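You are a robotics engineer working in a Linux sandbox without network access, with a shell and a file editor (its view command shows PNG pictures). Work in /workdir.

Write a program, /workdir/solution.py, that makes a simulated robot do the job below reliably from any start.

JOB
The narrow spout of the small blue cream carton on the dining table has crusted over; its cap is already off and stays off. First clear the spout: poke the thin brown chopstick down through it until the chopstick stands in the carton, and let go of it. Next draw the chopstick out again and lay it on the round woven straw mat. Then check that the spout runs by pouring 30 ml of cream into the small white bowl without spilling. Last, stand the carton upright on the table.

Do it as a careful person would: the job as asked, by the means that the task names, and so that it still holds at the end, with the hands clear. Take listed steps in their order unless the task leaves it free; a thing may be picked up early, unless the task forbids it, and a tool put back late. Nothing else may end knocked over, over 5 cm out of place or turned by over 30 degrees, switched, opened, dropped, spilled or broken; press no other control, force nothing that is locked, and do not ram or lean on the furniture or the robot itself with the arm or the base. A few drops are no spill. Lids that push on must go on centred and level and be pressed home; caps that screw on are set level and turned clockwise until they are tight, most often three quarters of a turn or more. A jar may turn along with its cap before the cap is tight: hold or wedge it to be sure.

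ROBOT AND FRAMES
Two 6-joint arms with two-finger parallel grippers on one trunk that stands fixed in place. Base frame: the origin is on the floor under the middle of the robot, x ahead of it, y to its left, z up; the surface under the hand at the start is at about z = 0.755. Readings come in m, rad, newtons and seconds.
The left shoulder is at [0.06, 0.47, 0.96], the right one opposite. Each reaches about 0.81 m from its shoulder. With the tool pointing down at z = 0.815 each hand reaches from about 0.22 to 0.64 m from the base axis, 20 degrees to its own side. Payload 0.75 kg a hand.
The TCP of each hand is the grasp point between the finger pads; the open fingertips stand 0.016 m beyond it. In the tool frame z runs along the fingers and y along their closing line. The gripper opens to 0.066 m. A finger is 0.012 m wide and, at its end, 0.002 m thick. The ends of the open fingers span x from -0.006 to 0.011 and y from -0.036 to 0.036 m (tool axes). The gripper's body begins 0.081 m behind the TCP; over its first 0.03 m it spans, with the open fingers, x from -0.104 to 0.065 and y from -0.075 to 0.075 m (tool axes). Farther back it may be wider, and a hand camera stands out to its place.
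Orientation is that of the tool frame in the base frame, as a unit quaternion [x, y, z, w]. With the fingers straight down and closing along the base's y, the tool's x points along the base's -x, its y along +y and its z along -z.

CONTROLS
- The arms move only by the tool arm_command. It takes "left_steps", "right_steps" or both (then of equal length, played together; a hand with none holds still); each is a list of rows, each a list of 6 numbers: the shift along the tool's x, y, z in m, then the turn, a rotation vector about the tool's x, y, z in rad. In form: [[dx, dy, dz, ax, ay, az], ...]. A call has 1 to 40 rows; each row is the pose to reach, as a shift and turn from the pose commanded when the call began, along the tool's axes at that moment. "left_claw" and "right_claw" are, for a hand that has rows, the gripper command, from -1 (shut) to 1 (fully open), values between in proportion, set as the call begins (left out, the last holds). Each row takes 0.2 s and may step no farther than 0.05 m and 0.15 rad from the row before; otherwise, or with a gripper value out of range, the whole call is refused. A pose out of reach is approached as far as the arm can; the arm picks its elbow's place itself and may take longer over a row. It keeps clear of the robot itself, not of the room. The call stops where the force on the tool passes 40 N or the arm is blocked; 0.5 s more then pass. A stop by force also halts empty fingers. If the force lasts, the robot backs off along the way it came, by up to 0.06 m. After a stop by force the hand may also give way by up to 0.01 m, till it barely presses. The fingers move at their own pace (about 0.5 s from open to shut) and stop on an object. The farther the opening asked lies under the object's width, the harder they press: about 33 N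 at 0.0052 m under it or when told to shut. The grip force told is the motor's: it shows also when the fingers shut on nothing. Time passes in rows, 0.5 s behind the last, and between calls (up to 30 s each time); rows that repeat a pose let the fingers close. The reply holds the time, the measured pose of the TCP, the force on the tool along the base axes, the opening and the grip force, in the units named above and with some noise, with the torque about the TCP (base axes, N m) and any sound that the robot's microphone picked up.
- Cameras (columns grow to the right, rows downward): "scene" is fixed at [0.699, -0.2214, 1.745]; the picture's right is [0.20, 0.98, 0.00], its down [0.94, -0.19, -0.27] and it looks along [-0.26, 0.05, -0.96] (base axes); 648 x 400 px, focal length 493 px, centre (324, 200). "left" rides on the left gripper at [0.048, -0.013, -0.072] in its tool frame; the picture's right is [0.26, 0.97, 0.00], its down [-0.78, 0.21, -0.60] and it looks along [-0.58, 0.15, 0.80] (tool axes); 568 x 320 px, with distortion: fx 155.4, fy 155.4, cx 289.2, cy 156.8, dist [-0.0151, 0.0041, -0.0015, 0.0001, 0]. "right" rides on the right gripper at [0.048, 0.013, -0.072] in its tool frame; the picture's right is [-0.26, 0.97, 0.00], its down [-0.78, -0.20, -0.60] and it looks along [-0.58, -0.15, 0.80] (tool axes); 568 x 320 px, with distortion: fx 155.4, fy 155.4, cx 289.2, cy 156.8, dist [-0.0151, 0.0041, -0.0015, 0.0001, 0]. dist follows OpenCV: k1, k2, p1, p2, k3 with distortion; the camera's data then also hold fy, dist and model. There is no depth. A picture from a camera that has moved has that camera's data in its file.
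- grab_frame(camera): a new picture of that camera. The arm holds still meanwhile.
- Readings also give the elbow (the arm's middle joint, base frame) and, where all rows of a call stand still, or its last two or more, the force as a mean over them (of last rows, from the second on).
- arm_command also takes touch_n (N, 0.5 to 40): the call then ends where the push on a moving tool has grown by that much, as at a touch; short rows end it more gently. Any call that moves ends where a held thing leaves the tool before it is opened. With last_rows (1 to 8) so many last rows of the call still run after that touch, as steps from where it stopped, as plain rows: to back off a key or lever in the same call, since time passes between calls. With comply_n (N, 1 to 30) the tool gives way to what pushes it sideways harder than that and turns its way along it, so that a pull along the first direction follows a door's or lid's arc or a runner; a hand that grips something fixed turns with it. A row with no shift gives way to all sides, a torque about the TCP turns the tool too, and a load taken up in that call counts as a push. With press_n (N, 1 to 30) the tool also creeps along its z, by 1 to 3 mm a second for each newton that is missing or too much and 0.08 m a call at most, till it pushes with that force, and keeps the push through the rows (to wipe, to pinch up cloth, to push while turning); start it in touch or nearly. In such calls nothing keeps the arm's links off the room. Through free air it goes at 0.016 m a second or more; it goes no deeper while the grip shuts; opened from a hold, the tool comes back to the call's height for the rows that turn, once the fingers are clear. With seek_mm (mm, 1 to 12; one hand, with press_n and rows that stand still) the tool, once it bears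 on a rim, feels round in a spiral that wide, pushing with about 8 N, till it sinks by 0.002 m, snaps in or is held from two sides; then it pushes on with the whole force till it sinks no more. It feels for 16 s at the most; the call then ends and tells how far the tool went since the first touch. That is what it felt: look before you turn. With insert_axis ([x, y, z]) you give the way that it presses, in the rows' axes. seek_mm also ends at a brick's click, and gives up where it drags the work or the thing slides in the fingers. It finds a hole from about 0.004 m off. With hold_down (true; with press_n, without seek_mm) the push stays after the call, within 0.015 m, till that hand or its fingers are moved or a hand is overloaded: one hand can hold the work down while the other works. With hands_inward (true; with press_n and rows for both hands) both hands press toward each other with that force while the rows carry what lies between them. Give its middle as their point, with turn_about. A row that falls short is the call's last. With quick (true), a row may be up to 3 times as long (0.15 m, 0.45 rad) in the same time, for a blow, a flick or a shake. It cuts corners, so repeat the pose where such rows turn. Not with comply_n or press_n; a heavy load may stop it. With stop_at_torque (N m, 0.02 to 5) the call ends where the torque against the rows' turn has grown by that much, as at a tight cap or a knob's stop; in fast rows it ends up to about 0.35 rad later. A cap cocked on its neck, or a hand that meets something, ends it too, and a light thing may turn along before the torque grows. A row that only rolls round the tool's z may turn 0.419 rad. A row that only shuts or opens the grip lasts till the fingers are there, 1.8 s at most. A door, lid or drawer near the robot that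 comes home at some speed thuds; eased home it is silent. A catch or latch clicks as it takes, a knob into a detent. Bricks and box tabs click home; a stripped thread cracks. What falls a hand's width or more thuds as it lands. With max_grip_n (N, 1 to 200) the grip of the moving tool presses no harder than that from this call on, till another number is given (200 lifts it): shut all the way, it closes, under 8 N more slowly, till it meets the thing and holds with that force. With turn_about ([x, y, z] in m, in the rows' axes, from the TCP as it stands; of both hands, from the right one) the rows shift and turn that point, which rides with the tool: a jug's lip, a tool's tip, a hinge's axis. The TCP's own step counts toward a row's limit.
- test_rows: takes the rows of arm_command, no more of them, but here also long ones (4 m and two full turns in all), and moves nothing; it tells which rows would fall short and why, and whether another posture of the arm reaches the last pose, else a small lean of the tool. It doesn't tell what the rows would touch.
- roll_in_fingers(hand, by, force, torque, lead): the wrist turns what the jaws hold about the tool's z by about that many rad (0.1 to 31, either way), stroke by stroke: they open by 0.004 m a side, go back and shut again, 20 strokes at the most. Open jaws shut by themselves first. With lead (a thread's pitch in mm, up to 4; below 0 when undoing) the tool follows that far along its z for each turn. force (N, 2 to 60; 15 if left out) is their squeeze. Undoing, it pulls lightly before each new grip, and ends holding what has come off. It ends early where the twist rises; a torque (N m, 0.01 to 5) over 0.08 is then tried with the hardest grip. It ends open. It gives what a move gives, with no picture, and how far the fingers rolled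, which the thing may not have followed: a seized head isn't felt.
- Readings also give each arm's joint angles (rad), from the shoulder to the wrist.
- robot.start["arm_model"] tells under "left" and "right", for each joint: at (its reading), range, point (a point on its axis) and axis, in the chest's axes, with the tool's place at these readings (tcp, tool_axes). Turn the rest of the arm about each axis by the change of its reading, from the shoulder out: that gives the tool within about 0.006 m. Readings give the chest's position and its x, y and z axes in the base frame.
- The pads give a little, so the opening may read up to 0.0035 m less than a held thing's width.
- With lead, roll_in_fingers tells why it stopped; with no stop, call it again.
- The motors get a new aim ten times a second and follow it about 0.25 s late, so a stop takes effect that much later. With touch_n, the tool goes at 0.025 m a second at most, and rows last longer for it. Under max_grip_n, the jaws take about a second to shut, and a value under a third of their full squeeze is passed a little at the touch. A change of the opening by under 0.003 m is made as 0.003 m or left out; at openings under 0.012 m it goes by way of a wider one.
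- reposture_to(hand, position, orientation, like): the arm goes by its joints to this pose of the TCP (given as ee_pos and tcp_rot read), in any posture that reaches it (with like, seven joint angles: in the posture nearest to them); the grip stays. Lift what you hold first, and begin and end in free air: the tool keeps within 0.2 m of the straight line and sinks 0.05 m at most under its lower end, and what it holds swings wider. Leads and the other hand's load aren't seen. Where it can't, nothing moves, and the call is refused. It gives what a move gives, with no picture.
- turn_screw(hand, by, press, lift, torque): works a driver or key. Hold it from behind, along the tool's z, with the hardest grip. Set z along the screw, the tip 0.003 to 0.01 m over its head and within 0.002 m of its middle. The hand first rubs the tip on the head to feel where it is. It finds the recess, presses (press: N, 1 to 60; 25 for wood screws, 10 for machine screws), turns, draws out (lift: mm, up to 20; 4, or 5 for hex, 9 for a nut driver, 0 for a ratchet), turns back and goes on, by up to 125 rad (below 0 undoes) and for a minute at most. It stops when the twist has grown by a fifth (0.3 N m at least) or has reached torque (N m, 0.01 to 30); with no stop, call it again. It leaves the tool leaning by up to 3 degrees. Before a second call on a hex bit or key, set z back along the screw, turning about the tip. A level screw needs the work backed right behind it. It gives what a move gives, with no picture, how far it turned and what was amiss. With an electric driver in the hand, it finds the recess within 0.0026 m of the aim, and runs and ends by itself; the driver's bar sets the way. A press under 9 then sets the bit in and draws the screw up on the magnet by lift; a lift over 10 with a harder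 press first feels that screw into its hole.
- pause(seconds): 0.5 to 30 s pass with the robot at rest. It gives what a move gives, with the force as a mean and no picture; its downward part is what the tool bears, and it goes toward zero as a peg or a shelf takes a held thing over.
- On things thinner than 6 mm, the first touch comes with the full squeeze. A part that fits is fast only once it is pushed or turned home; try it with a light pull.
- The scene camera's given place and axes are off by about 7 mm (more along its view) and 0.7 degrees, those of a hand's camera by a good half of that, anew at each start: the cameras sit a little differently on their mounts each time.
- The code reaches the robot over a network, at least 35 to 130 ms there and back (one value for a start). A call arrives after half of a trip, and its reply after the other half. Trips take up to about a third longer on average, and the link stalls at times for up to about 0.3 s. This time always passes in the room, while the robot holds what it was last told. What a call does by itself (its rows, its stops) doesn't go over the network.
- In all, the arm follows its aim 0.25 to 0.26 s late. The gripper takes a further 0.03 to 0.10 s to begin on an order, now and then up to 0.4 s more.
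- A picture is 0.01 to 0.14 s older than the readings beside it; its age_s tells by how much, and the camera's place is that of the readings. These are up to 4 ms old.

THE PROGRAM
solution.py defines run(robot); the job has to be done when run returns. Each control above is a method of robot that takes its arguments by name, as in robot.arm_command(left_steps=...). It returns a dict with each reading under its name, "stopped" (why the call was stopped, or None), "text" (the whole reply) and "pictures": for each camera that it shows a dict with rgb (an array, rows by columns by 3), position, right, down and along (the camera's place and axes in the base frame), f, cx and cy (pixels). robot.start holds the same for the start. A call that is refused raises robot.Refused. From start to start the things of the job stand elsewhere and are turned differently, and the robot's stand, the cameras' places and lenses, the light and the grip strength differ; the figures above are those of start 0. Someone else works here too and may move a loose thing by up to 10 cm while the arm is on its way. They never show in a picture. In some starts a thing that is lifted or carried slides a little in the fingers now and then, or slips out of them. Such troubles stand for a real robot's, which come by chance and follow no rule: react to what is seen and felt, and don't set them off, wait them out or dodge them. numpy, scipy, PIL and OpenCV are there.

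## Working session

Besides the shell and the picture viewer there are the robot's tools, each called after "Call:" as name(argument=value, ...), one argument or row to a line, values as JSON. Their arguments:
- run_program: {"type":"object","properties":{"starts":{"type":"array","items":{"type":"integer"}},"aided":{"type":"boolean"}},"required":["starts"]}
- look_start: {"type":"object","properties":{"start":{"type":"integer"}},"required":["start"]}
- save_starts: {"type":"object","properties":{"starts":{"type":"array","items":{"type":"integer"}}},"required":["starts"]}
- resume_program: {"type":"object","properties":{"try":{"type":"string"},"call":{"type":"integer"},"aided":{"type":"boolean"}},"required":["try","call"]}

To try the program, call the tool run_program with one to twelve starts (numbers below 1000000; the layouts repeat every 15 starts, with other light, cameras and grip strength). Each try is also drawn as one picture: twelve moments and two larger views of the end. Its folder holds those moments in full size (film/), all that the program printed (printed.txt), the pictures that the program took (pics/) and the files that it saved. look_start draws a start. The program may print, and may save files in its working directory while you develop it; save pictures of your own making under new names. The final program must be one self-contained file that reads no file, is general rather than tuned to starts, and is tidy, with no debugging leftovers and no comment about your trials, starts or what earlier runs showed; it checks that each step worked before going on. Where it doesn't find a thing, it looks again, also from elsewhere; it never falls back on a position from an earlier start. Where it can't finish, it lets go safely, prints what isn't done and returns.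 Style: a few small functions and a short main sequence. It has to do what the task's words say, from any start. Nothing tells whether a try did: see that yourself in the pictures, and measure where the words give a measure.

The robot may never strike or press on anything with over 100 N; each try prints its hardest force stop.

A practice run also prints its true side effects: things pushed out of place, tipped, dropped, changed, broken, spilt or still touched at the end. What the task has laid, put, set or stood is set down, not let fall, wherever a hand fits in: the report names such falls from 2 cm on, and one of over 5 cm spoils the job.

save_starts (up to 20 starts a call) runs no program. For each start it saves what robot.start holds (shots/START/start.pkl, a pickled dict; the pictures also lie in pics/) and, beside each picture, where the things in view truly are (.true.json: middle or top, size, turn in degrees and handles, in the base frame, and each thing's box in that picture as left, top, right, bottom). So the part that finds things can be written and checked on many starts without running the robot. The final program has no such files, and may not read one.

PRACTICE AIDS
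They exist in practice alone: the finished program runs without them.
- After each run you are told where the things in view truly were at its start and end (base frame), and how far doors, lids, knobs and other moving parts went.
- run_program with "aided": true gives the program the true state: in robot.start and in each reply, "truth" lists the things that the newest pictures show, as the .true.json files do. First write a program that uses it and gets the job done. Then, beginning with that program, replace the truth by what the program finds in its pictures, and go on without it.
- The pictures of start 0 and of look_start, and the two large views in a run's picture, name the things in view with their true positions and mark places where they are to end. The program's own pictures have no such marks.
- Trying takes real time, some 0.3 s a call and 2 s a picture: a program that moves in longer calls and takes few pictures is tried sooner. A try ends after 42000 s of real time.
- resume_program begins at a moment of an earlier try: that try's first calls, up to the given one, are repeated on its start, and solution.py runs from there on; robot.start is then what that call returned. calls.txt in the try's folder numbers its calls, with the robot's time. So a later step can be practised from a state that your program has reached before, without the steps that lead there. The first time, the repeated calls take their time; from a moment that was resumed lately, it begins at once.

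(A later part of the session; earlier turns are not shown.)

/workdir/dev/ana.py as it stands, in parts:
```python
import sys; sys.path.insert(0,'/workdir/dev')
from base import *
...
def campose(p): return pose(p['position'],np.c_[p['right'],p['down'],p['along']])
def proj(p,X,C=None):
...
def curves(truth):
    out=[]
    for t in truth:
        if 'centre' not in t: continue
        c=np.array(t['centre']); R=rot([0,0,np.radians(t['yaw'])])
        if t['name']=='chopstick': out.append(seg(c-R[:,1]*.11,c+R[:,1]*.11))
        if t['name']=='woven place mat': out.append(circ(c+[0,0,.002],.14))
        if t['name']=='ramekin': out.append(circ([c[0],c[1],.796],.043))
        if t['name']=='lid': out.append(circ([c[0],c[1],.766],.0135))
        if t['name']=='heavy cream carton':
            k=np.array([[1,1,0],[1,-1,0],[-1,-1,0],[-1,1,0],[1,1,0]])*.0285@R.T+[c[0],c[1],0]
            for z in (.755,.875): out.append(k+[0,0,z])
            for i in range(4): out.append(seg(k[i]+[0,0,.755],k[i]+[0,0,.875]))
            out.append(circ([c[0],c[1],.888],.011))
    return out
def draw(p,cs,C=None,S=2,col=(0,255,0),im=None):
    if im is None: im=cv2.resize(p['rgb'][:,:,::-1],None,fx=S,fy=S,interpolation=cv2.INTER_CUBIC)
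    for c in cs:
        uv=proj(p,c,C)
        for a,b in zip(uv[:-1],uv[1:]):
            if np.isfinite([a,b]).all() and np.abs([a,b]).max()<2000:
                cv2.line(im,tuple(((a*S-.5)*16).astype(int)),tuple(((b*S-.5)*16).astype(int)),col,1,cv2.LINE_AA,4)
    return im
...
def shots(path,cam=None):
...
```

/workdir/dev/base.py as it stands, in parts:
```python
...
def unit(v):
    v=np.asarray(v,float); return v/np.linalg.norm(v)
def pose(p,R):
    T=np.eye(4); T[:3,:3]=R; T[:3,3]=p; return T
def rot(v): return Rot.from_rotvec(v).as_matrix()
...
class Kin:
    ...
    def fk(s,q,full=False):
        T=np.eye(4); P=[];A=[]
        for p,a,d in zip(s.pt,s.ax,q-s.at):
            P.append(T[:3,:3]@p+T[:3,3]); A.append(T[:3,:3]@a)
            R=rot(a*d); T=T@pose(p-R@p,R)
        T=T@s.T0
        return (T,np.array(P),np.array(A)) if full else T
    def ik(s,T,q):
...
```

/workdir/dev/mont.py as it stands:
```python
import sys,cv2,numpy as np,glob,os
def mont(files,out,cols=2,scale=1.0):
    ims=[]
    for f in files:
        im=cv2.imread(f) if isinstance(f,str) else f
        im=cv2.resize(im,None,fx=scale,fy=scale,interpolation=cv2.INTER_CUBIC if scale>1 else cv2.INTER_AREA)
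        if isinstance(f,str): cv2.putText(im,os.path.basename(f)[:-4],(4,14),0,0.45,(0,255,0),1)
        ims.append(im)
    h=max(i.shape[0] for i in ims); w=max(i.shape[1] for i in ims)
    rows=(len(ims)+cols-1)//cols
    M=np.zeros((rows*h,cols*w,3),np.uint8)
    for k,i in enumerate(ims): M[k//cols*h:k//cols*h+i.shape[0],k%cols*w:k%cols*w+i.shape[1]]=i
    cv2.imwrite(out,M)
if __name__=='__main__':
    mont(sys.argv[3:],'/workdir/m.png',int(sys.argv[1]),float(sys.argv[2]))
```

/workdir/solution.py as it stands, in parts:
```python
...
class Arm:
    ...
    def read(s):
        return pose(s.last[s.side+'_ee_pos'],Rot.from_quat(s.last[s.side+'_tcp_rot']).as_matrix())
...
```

View /workdir/m.png

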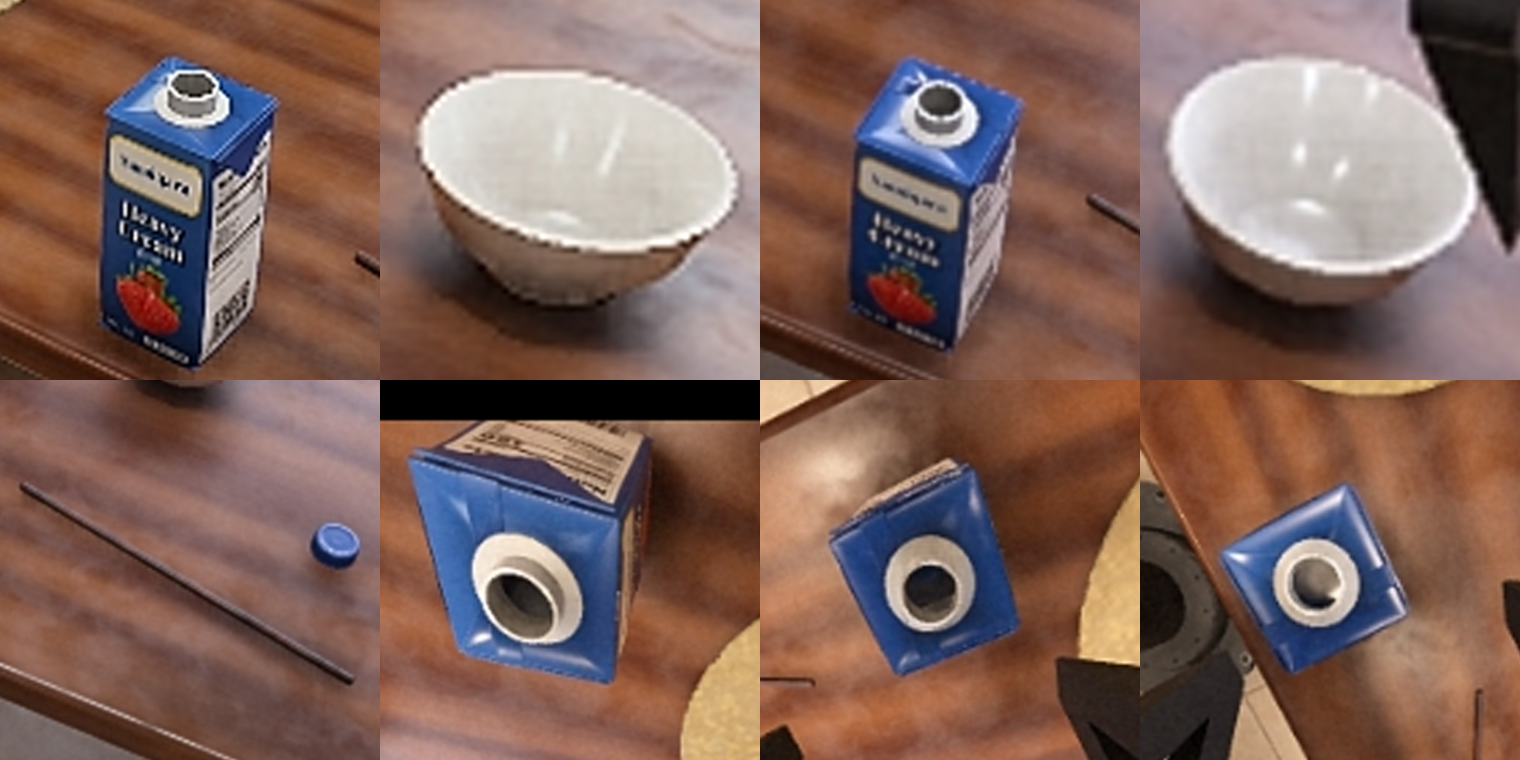

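```bash
cd /workdir; cat > dev/calib0.py <<'E'
import sys; sys.path.insert(0,'/workdir/dev')
from ana import *
from scipy.optimize import least_squares
from scipy.ndimage import map_coordinates, gaussian_filter1d
def ring(c,r,n,r2=None,yaw=0):
    a=np.linspace(0,2*np.pi,n,endpoint=False); N=np.c_[np.cos(a),np.sin(a),0*a]
    R=rot([0,0,yaw])
    return np.array(c)+(N*[r,r2 or r,0])@R.T, np.c_[-np.sin(a),np.cos(a),0*a]@R.T, N@R.T
def model(truth,g):
    M=[]
    for t in truth:
        if 'centre' not in t: continue
        c=np.array(t['centre']); yaw=np.radians(t['yaw']); R=rot([0,0,yaw])
        if t['name']=='woven place mat': M.append(('mat',*ring(c+[0,0,.002],g[0],60),(-.3,1,-.5)))
        if t['name']=='ramekin': M.append(('bowl',*ring([c[0],c[1],g[1]],g[2],24,g[3],yaw),(-.3,.5,.5)))
        if t['name']=='lid': M.append(('lid',*ring([c[0],c[1],.762],.0138,10),(-1,0,1)))
        if t['name']=='chopstick':
            M.append(('stick',c+np.linspace(-.1,.1,15)[:,None]*R[:,1],np.tile(R[:,1],(15,1)),np.tile(R[:,0],(15,1)),(1,0,0)))
        if t['name']=='heavy cream carton':
            M.append(('flange',*ring([c[0],c[1],g[4]],g[5],16),(1,0.3,0)))
            P=[];T=[];N=[]
            for k in range(4):
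                Q=R@rot([0,0,k*np.pi/2])
                for u in np.linspace(-.02,.02,5): P.append([c[0],c[1],g[6]]+Q@[g[7+k%2],u,0]);T.append(Q[:,1]);N.append(Q[:,0])
            M.append(('top',np.array(P),np.array(T),np.array(N),(-1,0,1)))
    return M
def edges(p,C,M,w,bad):
    out=[];k0=0
    im=p['rgb'].astype(np.float32)
    for name,P,T,N,ch in M:
        uv=proj(p,P,C); t=proj(p,P+1e-4*T,C)-uv; n=np.c_[t[:,1],-t[:,0]]; n/=np.linalg.norm(n,axis=1,keepdims=True)
        n*=np.sign(((proj(p,P+1e-4*N,C)-uv)*n).sum(1))[:,None]
        ww=min(w,3) if name=='flange' else w
        s=np.arange(-ww-3,ww+3.01,.5)
        xy=np.nan_to_num(uv[:,None]+n[:,None]*s[None,:,None]-.5,nan=-5)
        ok=map_coordinates(bad,[xy[...,1],xy[...,0]],order=0,cval=1).max(1)==0
        if name=='top': ok&=((C[:3,3]-P)*N).sum(1)<-0.01
        if name in('bowl','flange'): ok&=unit(C[:3,3]-P.mean(0))[2]>(.6 if name=='bowl' else .85)
        if name=='flange' and w>5: ok[:]=False
        v=map_coordinates(im@np.array(ch,np.float32),[xy[...,1],xy[...,0]],order=1)
        g=gaussian_filter1d(v,2.5,axis=1,order=2)*4 if name=='stick' else -gaussian_filter1d(v,1.6,axis=1,order=1)*2
        j=g[:,6:-6].argmax(1)+6; i=np.arange(len(P))
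        a,b,c=g[i,j-1],g[i,j],g[i,j+1]
        ok&=(b>(2 if name=='stick' else 5))&(b>=a)&(b>=c)
        d=s[j]+.25*(a-c)/(a-2*b+c-1e-9)
        for i in np.nonzero(ok)[0]: out.append((k0+i,*(uv[i]+n[i]*d[i]),*n[i]))
        k0+=len(P)
    return np.array(out).reshape(-1,5)
def load(s,run='003'):
    st,S=shots(f'runs/{run}_start{s}','right')
    truth=json.load(open(f'shots/{s%15}/pics/000_scene.true.json'))['things']
    ims=np.array([p['rgb'] for p,_,_ in S]).astype(int)
    sat=np.percentile(np.abs(ims[...,0]-ims[...,2]),75,axis=0)
    bad=cv2.dilate(cv2.morphologyEx((sat<22).astype(np.uint8),cv2.MORPH_OPEN,np.ones((3,3))),np.ones((7,7)))
    return st,S,truth,bad
G0=np.array([.14,.795,.045,.043,.877,.017,.876,.028,.028])
if __name__=='__main__':
  for s in (0,3,8):
    st,S,truth,bad=load(s)
    K=Kin(st['arm_model']['right'])
    M=model(truth,G0); PP=np.vstack([m[1] for m in M])
    res=[];ims=[]
    for p,r,_ in S:
        C0=campose(p); x=np.zeros(6)
        def C(x): return pose(C0[:3,3]+x[:3],rot(x[3:])@C0[:3,:3])
        for w in (16,12,8,5,3,3):
            E=edges(p,C(x),M,w,bad)
            f=lambda x: np.r_[((proj(p,PP[E[:,0].astype(int)],C(x))-E[:,1:3])*E[:,3:]).sum(1),x[:3]/.02*w/3,x[3:]/.1*w/3]
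            o=least_squares(f,x,loss='cauchy',f_scale=w/5,x_scale=.01); x=o.x
        cov=np.linalg.inv(o.jac.T@o.jac)*.25
        res.append((C(x),E,cov))
        q=np.array(r['right_joint angles'])[[0,1,3,4,5,6]]
        Rt=Rot.from_quat(r['right_tcp_rot']).as_matrix()
        if s==0: print(q.round(2),len(E),'%.2f'%np.median(np.abs(o.fun[:-6])),(x[:3]*1000).round(1),np.degrees(x[3:]).round(1),np.degrees(Rt.T@x[3:]).round(1),'%.1f'%np.degrees(np.sqrt(np.trace(cov[3:,3:]))))
        ims.append(draw(p,curves(truth),C(x),S=1))
    pickle.dump(res,open(f'dev/true{s}.pkl','wb'))
    mont(ims[::3],f'/tmp/m{s}.png',3,0.9)
E
python3 dev/calib0.py
```

```text
[0.6  0.68 0.9  0.02 1.74 0.14] 76 0.23 [-1.   3.9 -6.2] [-0.  -0.2 -3. ] [-0.4 -0.2  2.9] 0.3
[0.44 0.23 1.57 0.01 1.53 0.1 ] 62 0.25 [ 5.3  4.1 -3.6] [-0.4  0.6 -2.9] [-0.4  0.8  2.9] 0.6
[ 0.6   0.52  1.01 -0.02  1.78 -0.12] 76 0.17 [-1.9  3.2 -6.6] [ 0.2 -0.4 -3. ] [-0.4 -0.4  3. ] 0.3
[ 0.48  0.53  1.11 -0.    1.5  -0.12] 64 0.25 [ 1.2  4.8 -5.7] [ 0.4  0.2 -3.1] [-0.4 -0.   3.1] 0.2
[ 0.6   0.44  1.27 -0.    1.46  0.21] 58 0.21 [ 1.7  4.4 -5.3] [ 0.3  0.3 -3.2] [-0.5  0.2  3.2] 0.4
[ 0.84  0.51  1.06 -0.01  1.57 -0.13] 69 0.17 [ 0.5  3.4 -5.1] [ 0.6  0.3 -3.1] [-0.6 -0.3  3.1] 0.3
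[ 0.92  0.51  1.2  -0.1   1.22  0.38] 66 0.23 [-2.   9.2 -4.4] [ 0.4  0.2 -3.2] [ 0.3 -0.   3.3] 0.3
[ 0.47  0.46  1.24 -0.02  1.18  0.07] 88 0.43 [ 1.5  5.  -5.8] [ 1.2  0.2 -3.3] [-0.3 -0.2  3.5] 0.2
[ 0.96  0.22  1.46 -0.05  1.24  0.16] 79 0.12 [ 1.3  5.9 -2.8] [ 0.9  0.9 -3.1] [-0.5  0.   3.3] 0.3
[ 0.77  0.52  1.15 -0.01  1.48  0.87] 54 0.22 [ 3.   2.2 -5.8] [ 0.7  0.4 -2.9] [-0.6  0.5  2.9] 0.4
[ 0.96  0.52  1.07 -0.01  1.56  0.85] 61 0.14 [ 1.   1.  -4.9] [ 0.7  0.3 -2.8] [-0.8  0.3  2.8] 0.5
[0.42 0.34 1.19 0.   1.64 1.19] 61 0.37 [-1.1 -3.9 -4.1] [ 1.4 -0.4 -2.9] [-1.4  0.7  2.8] 0.8
[ 0.5  -0.04  2.01  0.06  0.85  0.87] 54 0.20 [ 6.5  3.2 -1.7] [ 1.3  1.2 -3.1] [-0.2  0.7  3.6] 0.4
[ 0.54 -0.02  1.82 -0.14  1.03  1.47] 53 0.20 [ 8.6  5.1 -6. ] [ 1.2  0.7 -3.7] [0.5 0.2 3.9] 0.9
[ 0.67 -0.09  1.87  0.06  1.03  0.86] 77 0.22 [ 5.2  4.5 -2.9] [ 1.1  1.1 -3. ] [-0.3  0.4  3.3] 0.3
[ 0.42  0.28  1.3   0.    1.56 -0.98] 97 0.28 [ 0.2  2.3 -6.7] [ 0.7  0.2 -3.2] [-0.3 -0.7  3.2] 0.2
[ 0.39  0.37  1.17  0.    1.59 -1.05] 88 0.25 [-0.5  2.6 -7.2] [ 0.8  0.1 -3.2] [-0.1 -0.7  3.2] 0.3
[ 0.93  0.44  0.99 -0.01  1.72 -0.79] 53 0.08 [-4.5  2.4 -5.8] [ 0.7 -0.1 -3. ] [ 0.2 -0.7  3.1] 0.7
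[ 0.47  0.35  1.34 -0.1   1.13 -0.76] 44 0.15 [ 1.3  1.7 -5.9] [ 2.   0.6 -3.2] [-0.6 -0.6  3.7] 0.3
[ 0.89  0.04  1.66  0.06  1.11 -1.25] 60 0.10 [ 3.9 -0.4 -4.2] [ 1.1  1.  -1.6] [-0. -1.  2.] 1.9
[ 0.91  0.19  1.44 -0.06  1.16 -0.92] 60 0.07 [ 3.3 -0.6 -5.6] [ 1.4  0.7 -1.2] [-0.1 -1.1  1.6] 2.0
[0.47 0.41 1.22 0.13 1.19 2.38] 92 0.25 [ 4.6  0.1 -5. ] [ 1.4  1.4 -3. ] [0.8 0.4 3.5] 0.2
[0.7  0.27 1.58 0.14 0.99 2.37] 37 0.16 [ 1.8  1.7 -3. ] [ 1.   1.1 -3.1] [0.3 0.5 3.4] 1.4
[ 0.66  0.21  1.58 -0.09  1.04  3.04] 91 0.33 [ 4.3 -1.3 -4.9] [ 1.8  1.1 -3.1] [1.  0.1 3.6] 0.2
[0.86 0.01 1.95 0.19 0.44 2.53] 64 0.13 [ 4.7  2.4 -2.7] [ 1.8  2.2 -2.2] [0.4 0.4 3.5] 0.5
[ 0.59 -0.09  1.77 -0.15  0.72  3.  ] 85 0.13 [ 5.1 -1.4 -3.7] [ 2.9  1.4 -2.2] [0.8 0.3 3.8] 0.3
[0.79 0.03 1.9  0.56 0.55 2.  ] 65 0.13 [ 4.2  4.9 -2.1] [ 1.1  2.4 -2.2] [0.2 0.3 3.4] 0.6
[ 0.83  0.09  1.91 -0.28  0.17  3.02] 68 0.15 [ 8.8  0.3 -1.1] [ 2.6  2.7 -1.7] [0.7 0.2 4.1] 0.5
[ 0.7  -0.04  2.09  1.21  0.62  1.27] 57 0.11 [ 5.9  2.8 -2.7] [ 1.   2.9 -1.4] [0.4 0.7 3.3] 0.4
[ 0.87 -0.01  1.83 -0.15  0.34  2.93] 65 0.10 [ 4.6  2.5 -2.1] [ 2.3  2.3 -1.5] [0.4 0.3 3.5] 0.8
[ 0.3  -0.1   2.    0.    0.86 -2.98] 87 0.18 [ 2.4 -1.8 -5.3] [ 2.   0.6 -3.1] [ 0.8 -0.1  3.7] 0.1
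[ 0.38 -0.1   1.99  0.04  0.9  -3.06] 65 0.19 [ 3.  -1.1 -5.4] [ 1.9  0.9 -3.2] [ 0.8 -0.1  3.8] 0.2
[ 0.3  -0.17  2.02  0.04  0.9  -3.07] 79 0.16 [ 2.8 -1.4 -5.4] [ 2.   0.7 -3.1] [ 0.8 -0.1  3.7] 0.1
[ 0.95 -0.45  2.22 -0.76  0.84 -1.82] 97 0.21 [ 7.4 -3.2 -4.3] [ 3.4  1.4 -1.8] [ 0.9 -0.9  3.9] 0.3
[ 0.78 -0.25  2.05 -0.02  0.54 -2.82] 91 0.18 [ 3.2  0.6 -4.5] [ 2.5  1.9 -2. ] [0.8 0.2 3.6] 0.2
[ 0.94 -0.3   2.37 -1.05  0.7  -1.41] 82 0.23 [ 4.2 -2.9 -6.1] [ 3.3  0.6 -1.7] [ 0.8 -0.4  3.6] 0.3
```

```bash
cd /workdir; cat > dev/calib1.py <<'E'
from calib0 import *
MASS=[0,0.8,0.32,0.41,0.12,0.9]
def gtorque(K,q):
    F,P,A=K.fk(q,True)
    com=[P[1],P[1]+.75*(P[2]-P[1]),(P[2]+P[3])/2,(P[3]+P[4])/2,(P[4]+P[5])/2,F[:3,3]-.09*F[:3,2]-.01*F[:3,0]]
    return np.array([sum(A[j]@np.cross(com[i]-P[j],[0,0,-9.81*MASS[i]]) for i in range(j,6)) for j in range(6)]),F
for s in (0,3,8):
    st,S,truth,bad=load(s); K=Kin(st['arm_model']['right'])
    res=pickle.load(open(f'dev/true{s}.pkl','rb'))
    Q=np.array([r['right_joint angles'] for _,r,_ in S])[:,[0,1,3,4,5,6]]
    TF=[gtorque(K,q) for q in Q]; tau=np.array([t for t,_ in TF])
    dirn=np.sign(np.diff(np.vstack([Q[:1],Q]),axis=0))
    Cs=[campose(p) for p,_,_ in S]
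    X=[np.linalg.inv(F)@C for (_,F),C in zip(TF,Cs)]
    PA=[K.fk(q,True)[1:] for q in Q]
    def cams(x):
        out=[]
        for i in range(len(Q)):
            dq=x[:6]+x[12:18]*tau[i]+x[18:24]*np.tanh(tau[i]/.05)+x[24:30]*dirn[i]
            T=np.eye(4)
            for p,a,d in zip(*PA[i],dq):
                R=rot(a*d); T=T@pose(p-R@p,R)
            out.append(pose(x[30:33],rot(x[33:36]))@T@TF[i][1]@pose(x[6:9],np.eye(3))@X[i]@pose([0,0,0],rot(x[9:12])))
        return out
    prior=np.r_[[.05]*6,[.004]*3,[.008]*3,[.02]*6,[.01]*6,[.01]*6,[.003]*3,[.005]*3]
    for name,idx in [('off+cam',range(12)),('+compl',range(18)),('+compl+back',range(24)),('+compl+dir',[*range(18),*range(24,30)]),('all',range(36))]:
        idx=list(idx)
        def f(y):
            x=np.zeros(36); x[idx]=y[:len(idx)]; g=G0+y[len(idx):]
            PP=np.vstack([m[1] for m in model(truth,g)])
            return np.concatenate([((proj(p,PP[E[:,0].astype(int)],C)-E[:,1:3])*E[:,3:]).sum(1) for (p,_,_),C,(_,E,_) in zip(S,cams(x),res)]+[x/prior*.5,(g-G0)/.002])
        y=least_squares(f,np.zeros(len(idx)+9),x_scale=.01,max_nfev=3).x
        o=least_squares(f,y,loss='cauchy',f_scale=.6,x_scale=.01,max_nfev=12)
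        x=np.zeros(36); x[idx]=o.x[:len(idx)]
        print(s,name,'med %.3f p80 %.3f'%(np.median(np.abs(o.fun)),np.percentile(np.abs(o.fun),80)),'off',np.degrees(x[:6]).round(2),'cam',(x[6:9]*1e3).round(1),np.degrees(x[9:12]).round(2))
        if len(idx)>12: print('      k',np.degrees(x[12:18]).round(2),'b',np.degrees(x[18:24]).round(2),'dir',np.degrees(x[24:30]).round(2),'base',(x[30:33]*1e3).round(1),np.degrees(x[33:]).round(2))
    print(G0+o.x[-9:])
print(tau.min(0),tau.max(0))
E
cd dev; ln -sf ../runs runs; ln -sf ../shots shots; cd ..; time python3 dev/calib1.py
```

```text
0 off+cam med 0.202 p80 0.454 off [ 0.08 -0.1  -0.11  0.51 -0.11  3.54] cam [-0.2  0.2  6.2] [-0.16 -0.04 -0.45]
0 +compl med 0.196 p80 0.430 off [ 0.08 -0.24 -0.06  0.5  -0.07  3.32] cam [-0.4  0.3  6.4] [-0.17 -0.16 -0.27]
      k [-0.    0.01 -0.01  0.22  0.01  0.47] b [0. 0. 0. 0. 0. 0.] dir [0. 0. 0. 0. 0. 0.] base [0. 0. 0.] [0. 0. 0.]
0 +compl+back med 0.192 p80 0.431 off [ 0.09 -0.22 -0.05  0.49 -0.06  3.4 ] cam [-0.4  0.3  6.4] [-0.16 -0.11 -0.33]
      k [-0.    0.01 -0.02  0.3   0.04  0.07] b [-0.   -0.01 -0.   -0.01 -0.01  0.05] dir [0. 0. 0. 0. 0. 0.] base [0. 0. 0.] [0. 0. 0.]
0 +compl+dir med 0.186 p80 0.422 off [ 0.09 -0.21 -0.03  0.5  -0.04  3.12] cam [-0.4  0.5  6.3] [-0.17 -0.27 -0.12]
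      k [-0.    0.01 -0.02  0.2  -0.02  0.43] b [0. 0. 0. 0. 0. 0.] dir [ 0.02 -0.   -0.   -0.   -0.01 -0.01] base [0. 0. 0.] [0. 0. 0.]
0 all med 0.167 p80 0.370 off [ 0.09  0.03 -0.33  0.46 -0.12  1.84] cam [-0.9  1.6  6.4] [-0.13 -1.04  0.86]
      k [ 0.   -0.    0.04  0.22  0.01  0.01] b [ 0.    0.01 -0.15 -0.02 -0.    0.  ] dir [-0.    0.01 -0.   -0.   -0.01 -0.01] base [-5.2 -0.2  2.6] [-0.05  0.3  -0.13]
[0.1401 0.7964 0.0455 0.0455 0.8798 0.0164 0.8773 0.0282 0.0274]
3 off+cam med 0.271 p80 0.558 off [ 0.66 -0.63  0.67 -1.02 -1.66  0.04] cam [ 1.6  3.7 -3.5] [-0.02 -0.19 -0.01]
3 +compl med 0.226 p80 0.466 off [ 0.68 -0.98  0.68 -1.05 -1.6   0.2 ] cam [ 1.7  3.2 -3.6] [-0.07 -0.04 -0.08]
      k [-0.    0.05 -0.    0.23 -0.07 -0.11] b [0. 0. 0. 0. 0. 0.] dir [0. 0. 0. 0. 0. 0.] base [0. 0. 0.] [0. 0. 0.]
3 +compl+back med 0.222 p80 0.465 off [ 0.68 -0.95  0.67 -1.05 -1.6   0.21] cam [ 1.6  3.2 -3.6] [-0.07 -0.03 -0.08]
      k [-0.    0.05 -0.01  0.19 -0.05  0.09] b [-0.   -0.04  0.03  0.01 -0.02 -0.02] dir [0. 0. 0. 0. 0. 0.] base [0. 0. 0.] [0. 0. 0.]
3 +compl+dir med 0.199 p80 0.438 off [ 0.66 -0.88  0.71 -1.03 -1.54  0.26] cam [ 1.7  3.1 -4. ] [-0.08  0.   -0.16]
      k [ 0.    0.04 -0.03  0.18 -0.12 -0.02] b [0. 0. 0. 0. 0. 0.] dir [ 0.04 -0.01 -0.01 -0.   -0.   -0.01] base [0. 0. 0.] [0. 0. 0.]
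3 all med 0.129 p80 0.287 off [ 0.6   0.02 -0.11 -1.02 -1.67  0.06] cam [ 1.3  3.1 -4.4] [ 0.01 -0.06 -0.18]
      k [-0.   -0.    0.03 -0.08 -0.07  0.01] b [-0.    0.   -0.    0.01  0.01  0.01] dir [ 0.   -0.   -0.    0.    0.    0.01] base [-3.1 -1.7  1.5] [-0.11  0.04 -0.18]
[0.1397 0.7977 0.0452 0.0451 0.8801 0.0161 0.8782 0.0283 0.0268]
8 off+cam med 0.271 p80 0.584 off [-1.43 -0.49  0.31  3.82 -0.01 -0.13] cam [-0.3  4.2 -8.4] [0.34 0.02 0.16]
8 +compl med 0.257 p80 0.560 off [-1.44 -0.67  0.54  3.83  0.01 -0.14] cam [-0.3  4.1 -8.4] [0.32 0.05 0.17]
      k [ 0.    0.02 -0.05  0.2   0.02  0.87] b [0. 0. 0. 0. 0. 0.] dir [0. 0. 0. 0. 0. 0.] base [0. 0. 0.] [0. 0. 0.]
8 +compl+back med 0.259 p80 0.558 off [-1.44 -0.65  0.52  3.83  0.   -0.14] cam [-0.3  4.1 -8.4] [0.32 0.04 0.17]
      k [ 0.    0.02 -0.05  0.22  0.01  0.11] b [-0.   -0.02  0.02 -0.    0.01  0.06] dir [0. 0. 0. 0. 0. 0.] base [0. 0. 0.] [0. 0. 0.]
8 +compl+dir med 0.247 p80 0.532 off [-1.44 -0.67  0.53  3.83  0.01 -0.18] cam [-0.3  4.1 -8.5] [0.31 0.02 0.2 ]
      k [-0.    0.02 -0.05  0.14 -0.01  0.99] b [0. 0. 0. 0. 0. 0.] dir [ 0.03 -0.01 -0.01  0.    0.    0.  ] base [0. 0. 0.] [0. 0. 0.]
8 all med 0.128 p80 0.309 off [-0.89 -0.52  0.04  3.8  -0.11 -0.07] cam [-0.8  4.4 -7.4] [ 0.35 -0.    0.18]
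      k [-0.    0.    0.01  0.21  0.05  0.  ] b [ 0.   -0.02  0.   -0.04  0.01  0.03] dir [-0.   -0.   -0.    0.    0.01  0.01] base [-4.3 -1.3  3. ] [ 0.12  0.46 -0.34]
[0.1397 0.797  0.0453 0.0451 0.8799 0.0161 0.878  0.0282 0.0267]
[ 0.      2.992   4.0871 -0.4569 -0.1087 -0.0271] [0.     9.6261 4.9965 0.4743 0.8039 0.0288]
real	0m27.627s
user	0m43.912s
sys	0m0.587s
```

```bash
cd /workdir
cat > /tmp/a.py <<'E'
import sys; sys.path.insert(0,'/workdir/dev')
from ana import *
for s in (0,3,8):
    st,log=pickle.load(open(f'runs/003_start{s}/log.pkl','rb'))
    K=Kin(st['arm_model']['right'])
    prev=None; D=[];E=[];Q=[]
    for tag,side,cmd,r in log:
        if tag=='go' and side=='right':
            q=np.array(r['right_joint angles'])[[0,1,3,4,5,6]]
            qc,e=K.ik(cmd,q)
            if prev is not None: D.append(qc-prev); E.append(qc-q); Q.append(q)
            if s==0 and prev is not None and len(D)<16: print((qc-prev).round(2),((qc-q)*1000).round(0))
            prev=qc
    D=np.array(D);E=np.array(E)*1000
    for j in range(6):
        a=E[D[:,j]>.06,j]; b=E[D[:,j]<-.06,j]
        print(s,j,'up %.1f+-%.1f down %.1f+-%.1f'%(a.mean(),a.std(),b.mean(),b.std()))
E
python3 /tmp/a.py
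```

```text
[-0.17 -0.47  0.69 -0.01 -0.22 -0.03] [ -5. -24.  11.   3. -10.  -2.]
[ 0.17  0.32 -0.57 -0.04  0.25 -0.22] [ 1.  2. -1.  2. -2. -5.]
[-0.13 -0.    0.13  0.02 -0.3   0.  ] [ -4.  -5.  29.   5. -20.   0.]
[ 0.13 -0.11  0.15  0.   -0.03  0.33] [  2. -32.  13.   5. -10.   2.]
[ 0.23  0.11 -0.23 -0.    0.12 -0.34] [ 0.  6. -6.  9. -3. -4.]
[ 0.08 -0.03  0.15 -0.1  -0.36  0.51] [ -0. -27.  11.   9. -10.   1.]
[-0.46 -0.02  0.03  0.08 -0.03 -0.31] [-7.  3.  2.  6. -4. -8.]
[ 0.49 -0.27  0.2  -0.02  0.07  0.09] [ -5. -26.  -9.  12.   7.  -3.]
[-0.18  0.33 -0.3   0.04  0.23  0.72] [-5.  3. -3. 11. -1. -1.]
[ 0.18 -0.01 -0.08 -0.    0.08 -0.03] [-3. -3. -7. 11. -0. -6.]
[-0.54 -0.2   0.1   0.    0.09  0.35] [ -5. -18. -16.   1.  11.   3.]
[ 0.09 -0.38  0.85  0.07 -0.81 -0.33] [ -3. -19.   8.  12.  -7. -12.]
[ 0.04  0.05 -0.22 -0.21  0.19  0.61] [ -1.  11. -16.   1.   8.  -1.]
[ 0.13 -0.09  0.07  0.21 -0.   -0.62] [  0. -15.   3.   9.   1.  -6.]
[-0.16  0.17 -0.31 -0.06  0.13  0.18] [ -5.  10. -12.   3.   3.   2.]
0 0 up 20.0+-105.9 down 14.3+-45.3
0 1 up 32.7+-52.3 down -16.6+-40.4
0 2 up 10.5+-58.9 down -19.0+-85.6
0 3 up 138.2+-230.0 down -179.4+-409.9
0 4 up -15.6+-64.9 down -60.9+-129.3
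0 5 up -10.6+-79.3 down 16.5+-219.9
3 0 up 23.5+-105.1 down 17.7+-44.7
3 1 up 37.0+-50.6 down -16.2+-42.4
3 2 up 7.0+-61.0 down -20.4+-86.2
3 3 up 133.0+-234.6 down -182.1+-406.5
3 4 up -15.7+-65.8 down -59.7+-133.4
3 5 up -10.3+-79.8 down 16.5+-222.5
8 0 up 23.5+-109.9 down 17.1+-46.0
8 1 up 37.3+-53.1 down -14.7+-41.0
8 2 up 6.6+-59.9 down -22.3+-85.2
8 3 up 142.1+-231.1 down -174.4+-411.2
8 4 up -13.5+-63.7 down -57.7+-132.5
8 5 up -16.6+-83.4 down 15.6+-223.2
```

```bash
cd /workdir; cat > dev/arm2.py <<'E'
import numpy as np, cv2, pickle, json, time
from scipy.spatial.transform import Rotation as Rot
np.set_printoptions(precision=4, suppress=True, linewidth=150)
X,Y,Z=np.eye(3)
def unit(v):
    v=np.asarray(v,float); return v/np.linalg.norm(v)
def pose(p,R):
    T=np.eye(4); T[:3,:3]=R; T[:3,3]=p; return T
def rot(v): return cv2.Rodrigues(np.asarray(v,float))[0]
def rotvec(R): return Rot.from_matrix(R).as_rotvec()
def aim(az,el,roll=0):
    az,el,roll=np.radians([az,el,roll])
    return rot(Z*az)@rot(Y*(np.pi/2+el))@rot(Z*roll)
LO=np.array([-3.054,-1.815,.035,-3.054,-1.833,-3.054]); HI=np.array([3.054,1.222,3.107,3.054,2.199,3.054])
LOG=[]
class Arm:
    def __init__(s,robot,side):
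        s.r=robot; s.side=side; s.last=robot.start
        s.sh=np.array([.06,.47 if side=='left' else -.47,.96]); s.sg=np.array([-1,1,1,-1,1,-1]) if side=='left' else np.ones(6)
        s.off=np.zeros(6); s.base=np.zeros(3); s.qc=s.q(); s.w=np.array([.003,.016,.013,.004,.008,.003])
    def fk(s,q):
        R1=rot(Z*q[0]); R2=R1@rot(Y*q[1]); R3=R2@rot(Y*q[2]); R=R3@rot(Z*q[3])@rot(Y*q[4])@rot(Z*q[5])
        return pose(s.sh+R2@[.0595,0,.3]+R3[:,2]*.3+R[:,2]*.2,R)
    def ik(s,T,near):
        W=T[:3,3]-.2*T[:3,2]-s.sh; a=np.hypot(.0595,.3); ph=np.arctan2(.0595,.3); D=np.linalg.norm(W)
        c=(D*D-a*a-.09)/(.6*a)
        if abs(c)>1: return None
        e=np.arccos(c); q1=np.arctan2(W[1],W[0]); q2=np.arctan2(np.hypot(W[0],W[1]),W[2])-np.arctan2(.3*np.sin(e),a+.3*c)-ph; q3=e+ph
        M=(rot(Z*q1)@rot(Y*(q2+q3))).T@T[:3,:3]
        out=[np.array([q1,q2,q3,np.arctan2(k*M[1,2],k*M[0,2]),k*np.arccos(np.clip(M[2,2],-1,1)),np.arctan2(k*M[2,1],-k*M[2,0])]) for k in (1,-1)]
        return min(out,key=lambda q:np.abs(q-near).sum())
    def q(s): return np.array(s.last[s.side+'_joint angles'])[[0,1,3,4,5,6]]*s.sg
    def true(s):
        T=s.fk(s.q()+s.off); T[:3,3]+=s.base; return T
    def solve(s,T,near=None):
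        T=T.copy(); T[:3,3]-=s.base
        return s.ik(T,s.q() if near is None else near)-s.off
    def note(s,r,tag):
        if 't' in r: s.last=r
        LOG.append((tag,s.side,s.qc.copy(),r))
    def jump(s,q):
        T=s.fk(q)
        r=s.r.reposture_to(hand=s.side,position=list(T[:3,3]),orientation=list(Rot.from_matrix(T[:3,:3]).as_quat()),like=list(np.insert(q*s.sg,2,0)))
        s.qc=q.copy(); s.note(r,'jump'); return r
    def rows(s,qs,**kw):
        for k in range(0,len(qs),40):
            I=np.linalg.inv(s.fk(s.qc))
            rows=[list(np.r_[D[:3,3],rotvec(D[:3,:3])]) for D in (I@s.fk(q) for q in qs[k:k+40])]
            r=s.r.arm_command(**{s.side+'_steps':rows},**kw)
            s.qc=np.array(qs[k:k+40][-1]); s.note(r,'go')
            if r['stopped']: print('stopped',r['text']); s.qc=s.q(); break
        return r
    def line(s,T,step=.02,turn=.08,comp=1,**kw):
        A=s.true(); d=T[:3,3]-A[:3,3]; a=rotvec(T[:3,:3]@A[:3,:3].T)
        n=max(1,int(np.ceil(max(np.linalg.norm(d)/step,np.linalg.norm(a)/turn))))
        qs=[];q=s.q();lead=s.qc-q
        for i in range(1,n+1):
            q2=s.solve(pose(A[:3,3]+d*i/n,rot(a*i/n)@A[:3,:3]),q)
            lead=np.where(np.abs(q2-q)>.001,np.sign(q2-q)*s.w*comp,lead); q=q2; qs.append(q+lead)
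        return s.rows(qs,**kw)
    def claw(s,c,n=1,**kw): return s.rows([s.qc]*n,**{s.side+'_claw':c},**kw)
    def shot(s,cam=None):
        r=s.r.grab_frame(camera=cam or s.side); s.note(r,'shot'); return r
    def err(s,T):
        M=s.true(); return (1000*(M[:3,3]-T[:3,3])).round(1), np.degrees(rotvec(M[:3,:3]@T[:3,:3].T)).round(2)
E
cat > dev/p3.py <<'E'
def run(robot):
    R=Arm(robot,'right')
    for T in (pose([.45,-.33,.95],aim(20,90)),pose([.62,-.15,1.0],aim(30,0)),pose([.42,-.2,1.0],aim(35,0))):
        q=R.solve(T,np.zeros(6)); r=R.jump(q); print('jump',q,((R.q()-q)*1e3).round(),r['t'],R.true()[:3,3]-r['right_ee_pos'])
        R.rows([q-.04]); 
        for d in [-.02,-.01,0,.01,.02,.03,.032,.034,.036,.03,.02,.01,0,-.005,-.01,-.015,-.02,-.022,-.024]:
            r=R.rows([q+d]); LOG[-1]=('step',d,q,r)
    pickle.dump((robot.start,LOG),open('log.pkl','wb'))
E
cat dev/arm2.py dev/p3.py > solution.py
```

```text
(no output)
```

Call:
run_program(
  starts=[0,3],
  aided=true,
)

```text
start 0: the program crashed; ended at 21 s after 23 calls; force stops 0; side effects: none; picture: runs/004_start0/film.png
truly, at the start (base frame, m): chopstick middle [0.433, -0.293, 0.758], turned 137.0 degrees; woven place mat middle [0.505, 0.043, 0.757], turned -36.0 degrees; heavy cream carton middle [0.531, -0.181, 0.821], turned 91.0 degrees; ramekin middle [0.636, -0.379, 0.776], turned -65.0 degrees; dining table top [0.6, -0.15, 0.755], turned 90.0 degrees; lid middle [0.55, -0.42, 0.76], turned 90.0 degrees
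truly, at the end (base frame, m): chopstick middle [0.433, -0.293, 0.758], turned 137.0 degrees; woven place mat middle [0.505, 0.043, 0.757], turned -36.0 degrees; heavy cream carton middle [0.531, -0.181, 0.821], turned 91.0 degrees; ramekin middle [0.636, -0.379, 0.776], turned -65.0 degrees; dining table top [0.6, -0.15, 0.755], turned 90.0 degrees; juice jug middle [0.847, -0.14, 0.82], turned 30.0 degrees; sparkling water jug middle [0.887, 0.01, 0.82], turned 30.0 degrees; lid middle [0.55, -0.42, 0.76], turned 90.0 degrees
jump [ 0.3446  0.2344  1.634   0.      1.2732 -0.0044] [-3.  3. -2. -2.  8.  2.] 1.2 [-0.0002 -0.0004 -0.0004]
jump [ 0.5171  0.5526  1.6789 -0.0105 -0.6608  0.0083] [-0.  4. -3.  8. 15. -8.] 21.2 [0.0003 0.0001 0.    ]
Traceback (most recent call last):
  File "solution.py", line 70, in run
    R.rows([q-.04]);
    ~~~~~~^^^^^^^^^
  File "solution.py", line 49, in rows
    r=s.r.arm_command(**{s.side+'_steps':rows},**kw)
Refused: row 1 steps farther than a row can; nothing moved

start 3: the program crashed; ended at 20 s after 23 calls; force stops 0; side effects: none; picture: runs/004_start3/film.png
truly, at the start (base frame, m): chopstick middle [0.426, -0.323, 0.758], turned 159.0 degrees; woven place mat middle [0.524, 0.1, 0.757], turned 72.0 degrees; heavy cream carton middle [0.405, -0.111, 0.821], turned -177.0 degrees; ramekin middle [0.612, -0.315, 0.776], turned -8.0 degrees; dining table top [0.55, -0.15, 0.755], turned 90.0 degrees; lid middle [0.5, -0.42, 0.76], turned 90.0 degrees
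truly, at the end (base frame, m): chopstick middle [0.426, -0.323, 0.758], turned 159.0 degrees; woven place mat middle [0.524, 0.1, 0.757], turned 72.0 degrees; heavy cream carton middle [0.405, -0.111, 0.821], turned -177.0 degrees; ramekin middle [0.612, -0.315, 0.776], turned -8.0 degrees; dining table top [0.55, -0.15, 0.755], turned 90.0 degrees; juice jug middle [0.797, -0.14, 0.82], turned 30.0 degrees; sparkling water jug middle [0.837, 0.01, 0.82], turned 30.0 degrees; lid middle [0.5, -0.42, 0.76], turned 90.0 degrees
jump [ 0.3446  0.2344  1.634   0.      1.2732 -0.0044] [ 4.  5. -4. -0.  8.  7.] 1.3 [ 0.0004 -0.0002 -0.    ]
jump [ 0.5171  0.5526  1.6789 -0.0105 -0.6608  0.0083] [-2.  6. -2.  6.  8. -6.] 20.3 [ 0.0003 -0.0001 -0.0004]
Traceback (most recent call last):
  File "solution.py", line 70, in run
    R.rows([q-.04]);
    ~~~~~~^^^^^^^^^
  File "solution.py", line 49, in rows
    r=s.r.arm_command(**{s.side+'_steps':rows},**kw)
Refused: row 1 steps farther than a row can; nothing moved
```

```bash
cd /workdir; cat > dev/p3.py <<'E'
def run(robot):
    R=Arm(robot,'right')
    for T in (pose([.45,-.33,.95],aim(20,90)),pose([.62,-.15,1.0],aim(30,0))):
        q=R.solve(T,np.zeros(6)); r=R.jump(q); print('jump',q,((R.q()-q)*1e3).round(),r['t'])
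        for d in [0,0,-.02,-.04,-.02,-.01,0,.01,.02,.03,.032,.034,.036,.038,.02,.01,0,-.01,-.02,-.022,-.024,-.026]:
            r=R.rows([q+d]); print('%4d'%(d*1e3),((R.q()-q)*1e3).round().astype(int),r['right_contact_force'])
E
cat dev/arm2.py dev/p3.py > solution.py
```

```text
(no output)
```

Call:
run_program(
  starts=[3],
  aided=true,
)

```text
start 3: the program ran to its end; ended at 40 s after 46 calls; force stops 0; side effects: none; picture: runs/005_start3/film.png
truly, at the start (base frame, m): chopstick middle [0.426, -0.323, 0.758], turned 159.0 degrees; woven place mat middle [0.524, 0.1, 0.757], turned 72.0 degrees; heavy cream carton middle [0.405, -0.111, 0.821], turned -177.0 degrees; ramekin middle [0.612, -0.315, 0.776], turned -8.0 degrees; dining table top [0.55, -0.15, 0.755], turned 90.0 degrees; lid middle [0.5, -0.42, 0.76], turned 90.0 degrees
truly, at the end (base frame, m): chopstick middle [0.426, -0.323, 0.758], turned 159.0 degrees; woven place mat middle [0.524, 0.1, 0.757], turned 72.0 degrees; heavy cream carton middle [0.405, -0.111, 0.821], turned -177.0 degrees; ramekin middle [0.612, -0.315, 0.776], turned -8.0 degrees; dining table top [0.55, -0.15, 0.755], turned 90.0 degrees; juice jug middle [0.797, -0.14, 0.82], turned 30.0 degrees; sparkling water jug middle [0.837, 0.01, 0.82], turned 30.0 degrees; lid middle [0.5, -0.42, 0.76], turned 90.0 degrees
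jump [ 0.3446  0.2344  1.634   0.      1.2732 -0.0044] [ 4. -0.  3. -0.  3.  7.] 1.3
   0 [2 3 3 0 3 6] [-1.8, 0.6, 2.8]
   0 [2 3 3 0 3 6] [-2.8, -0.9, 3.7]
 -20 [-19   3  -6 -19 -16 -19] [-6.2, -0.8, -4.9]
 -40 [-40   0 -21 -38 -39 -43] [1.6, 1.1, -7.2]
 -20 [-27  -2 -21 -21 -22 -27] [3.2, 1.3, 0.5]
 -10 [-17  -2 -13 -14 -13 -19] [0.9, -1.5, 3.2]
   0 [-6  5 -2  0 -2 -6] [1.1, -1.5, 4.5]
  10 [ 8 10 12  5  6  7] [2.6, -0.1, 3.8]
  20 [16 21 19 17 15 11] [1.3, -1.2, 4.4]
  30 [27 33 28 28 31 27] [1.7, -0.1, 4.5]
  32 [29 33 31 28 31 30] [3.5, -0.3, 4.9]
  34 [30 35 36 35 31 30] [2.5, -1.2, 5.2]
  36 [32 40 38 37 39 30] [-6.0, -3.0, 0.8]
  38 [34 40 38 37 39 32] [2.8, 0.7, 6.3]
  20 [23 40 36 21 22 18] [-3.3, -0.6, -1.6]
  10 [ 9 40 24 14 13  6] [-3.2, -0.4, -5.7]
   0 [ 2 37 15  2 -1  4] [5.0, 2.7, -4.8]
 -10 [-12  28   3  -7  -8 -17] [8.2, 3.6, -3.6]
 -20 [-20  21  -6 -17 -13 -22] [1.2, 2.2, -7.2]
 -22 [-20  16  -9 -21 -18 -22] [-1.3, -0.6, -7.3]
 -24 [-24  16  -9 -24 -20 -24] [4.1, 2.2, -5.7]
 -26 [-26  12 -11 -24 -27 -24] [5.4, 2.9, -4.6]
jump [ 0.5171  0.5526  1.6789 -0.0105 -0.6608  0.0083] [-2.  7. -3.  4.  8.  1.] 22.0
   0 [-2  7 -2  4  7  1] [2.2, -0.1, 5.3]
   0 [-2  7 -2  4  7  1] [2.4, 0.5, 6.2]
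 -20 [-16   7  -7 -19  -7 -18] [-5.2, -2.4, -2.5]
 -40 [-35   7 -28 -38 -28 -36] [0.0, 0.7, -7.6]
 -20 [-25   7 -21 -27 -21 -18] [8.9, 3.0, -1.8]
 -10 [-11   7 -10 -10 -13 -13] [4.5, 2.9, 0.5]
   0 [-2  7  0  2  5 -8] [3.9, 0.7, 3.3]
  10 [ 7 11  9  6 15  8] [3.7, 0.7, 4.5]
  20 [19 23 17 20 20 15] [1.1, 0.7, 3.4]
  30 [28 32 26 34 34 22] [2.1, 0.1, 4.6]
  32 [28 35 26 25 41 36] [-0.2, 0.2, 4.2]
  34 [33 37 31 39 43 30] [3.7, 0.3, 3.5]
  36 [35 40 35 41 41 30] [3.8, 1.6, 7.1]
  38 [36 44 35 41 45 34] [-0.5, -2.0, 3.7]
  20 [24 44 30 20 34 22] [-8.5, -3.5, -0.5]
  10 [15 44 17 18 24  8] [-5.6, -1.7, -2.8]
   0 [ 3 44  9  4 10  1] [-1.6, 0.1, -6.9]
 -10 [ -7  39   0 -10   1 -10] [0.3, 0.3, -8.2]
 -20 [-18  30  -9 -22  -9 -17] [0.1, 0.2, -8.5]
 -22 [-18  28 -12 -13 -16 -27] [1.2, 0.6, -8.2]
 -24 [-20  25 -14 -22 -16 -24] [-1.3, 0.1, -10.3]
 -26 [-23  25 -17 -33 -14 -22] [-1.0, 0.6, -8.5]
```

```bash
cd /workdir; python3 - <<'E'
s=open('dev/arm2.py').read()
s=s.replace("s.w=np.array([.003,.016,.013,.004,.008,.003])","s.w=np.array([.004,.034,.013,.002,.005,.004]); s.dir=np.ones(6)")
s=s.replace("lead=np.where(np.abs(q2-q)>.001,np.sign(q2-q)*s.w*comp,lead); q=q2; qs.append(q+lead)","nd=np.where(np.abs(q2-q)>.002,np.sign(q2-q),s.dir); lead=lead+(nd-s.dir)/2*s.w; s.dir=nd; q=q2; qs.append(q+lead)")
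s=s.replace("s.qc=q.copy(); s.note(r,'jump')","s.dir=np.sign(q-s.q()); s.qc=q.copy(); s.note(r,'jump')")
s+='''    def goto(s,T,n=2,**kw):
        r=s.line(T,**kw)
        for i in range(n):
            e,a=s.err(T)
            if np.abs(e).max()<1.2 and np.abs(a).max()<.5: break
            r=s.line(T,**kw)
        return r
'''
open('dev/arm2.py','w').write(s)
E
cat > dev/p4.py <<'E'
def run(robot):
    T={t['name']:t for t in robot.start['truth']}
    c=np.array(T['heavy cream carton']['centre']); b=np.array(T['ramekin']['centre']); yaw=(T['heavy cream carton']['yaw']+45)%90-45
    R=Arm(robot,'right'); L=Arm(robot,'left')
    if c[0]>.5: R.off=np.radians([0.09,0.2,-0.33,0.46,-0.12,3.0]); R.base=np.array([-.004,-.001,.002])
    else: R.off=np.radians([0.6,0.02,-0.11,-1.02,-1.67,0.06]); R.base=np.array([-.0034,-.003,.0015])
    L.jump(L.solve(pose([.33,.3,1.1],aim(0,90))))
    G=pose([c[0],c[1],.82],aim(yaw,35))
    pre=G.copy(); pre[:3,3]+=[-.075,0,.06]
    hi=pre.copy(); hi[2,3]=1.
    R.jump(R.solve(hi)); R.goto(pre); print(R.err(pre),R.q()); R.shot()
    R.goto(G); print(R.err(G),R.q()); R.shot()
    r=R.claw(-1,n=8,max_grip_n=12); print(r['right_gripper_width'],r['right_finger_force']); R.shot()
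    lipT=np.linalg.inv(G)@pose([c[0],c[1],.888],np.eye(3))
    U=G.copy(); U[2,3]+=.06; R.goto(U); R.shot()
    u=unit((b-L.sh)*[1,1,0]); W=L.sh+u*.56+Z*.17; z=unit(b-W)
    az=np.degrees(np.arctan2(z[1],z[0])); el=np.degrees(np.arcsin(-z[2])); Rl=aim(az,el+5)
    def at(th,h):
        Rc=rot(-X*np.radians(th))@rot(-Z*np.radians(yaw))
        return pose([b[0],b[1]-.015,h],Rc)@np.linalg.inv(lipT)
    R.goto(at(0,.96))
    L.jump(L.solve(pose(W+.2*Rl[:,2],Rl)))
    L.shot(); R.shot('scene')
    R.goto(at(20,.94)); R.goto(at(40,.91))
    for th in range(44,93,3):
        P=at(th,.90-(th-44)*.0006); r=R.line(P); print(th,R.err(P),r['t'],r['right_gripper_width'],r['text'].split('chest axes')[1][55:])
        L.shot(); robot.pause(seconds=2); L.shot()
        if th%2==0: R.shot('scene'); R.shot()
    R.goto(at(40,.91)); R.goto(at(0,.96)); L.shot(); R.goto(U); G[2,3]-=.002; R.goto(G); R.claw(1,n=4); R.line(pre); R.line(hi)
    for el,d in ((90,.1),(80,.06),(60,.06),(40,.05)):
        Rl=aim(10,el); R.goto(pose(b+Z*.02-d*Rl[:,2]-.03*Rl[:,0],Rl)); R.shot()
    print(R.shot('scene')['truth'])
    pickle.dump((robot.start,LOG),open('log.pkl','wb'))
E
cat dev/arm2.py dev/p4.py > solution.py
```

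```text
(no output)
```

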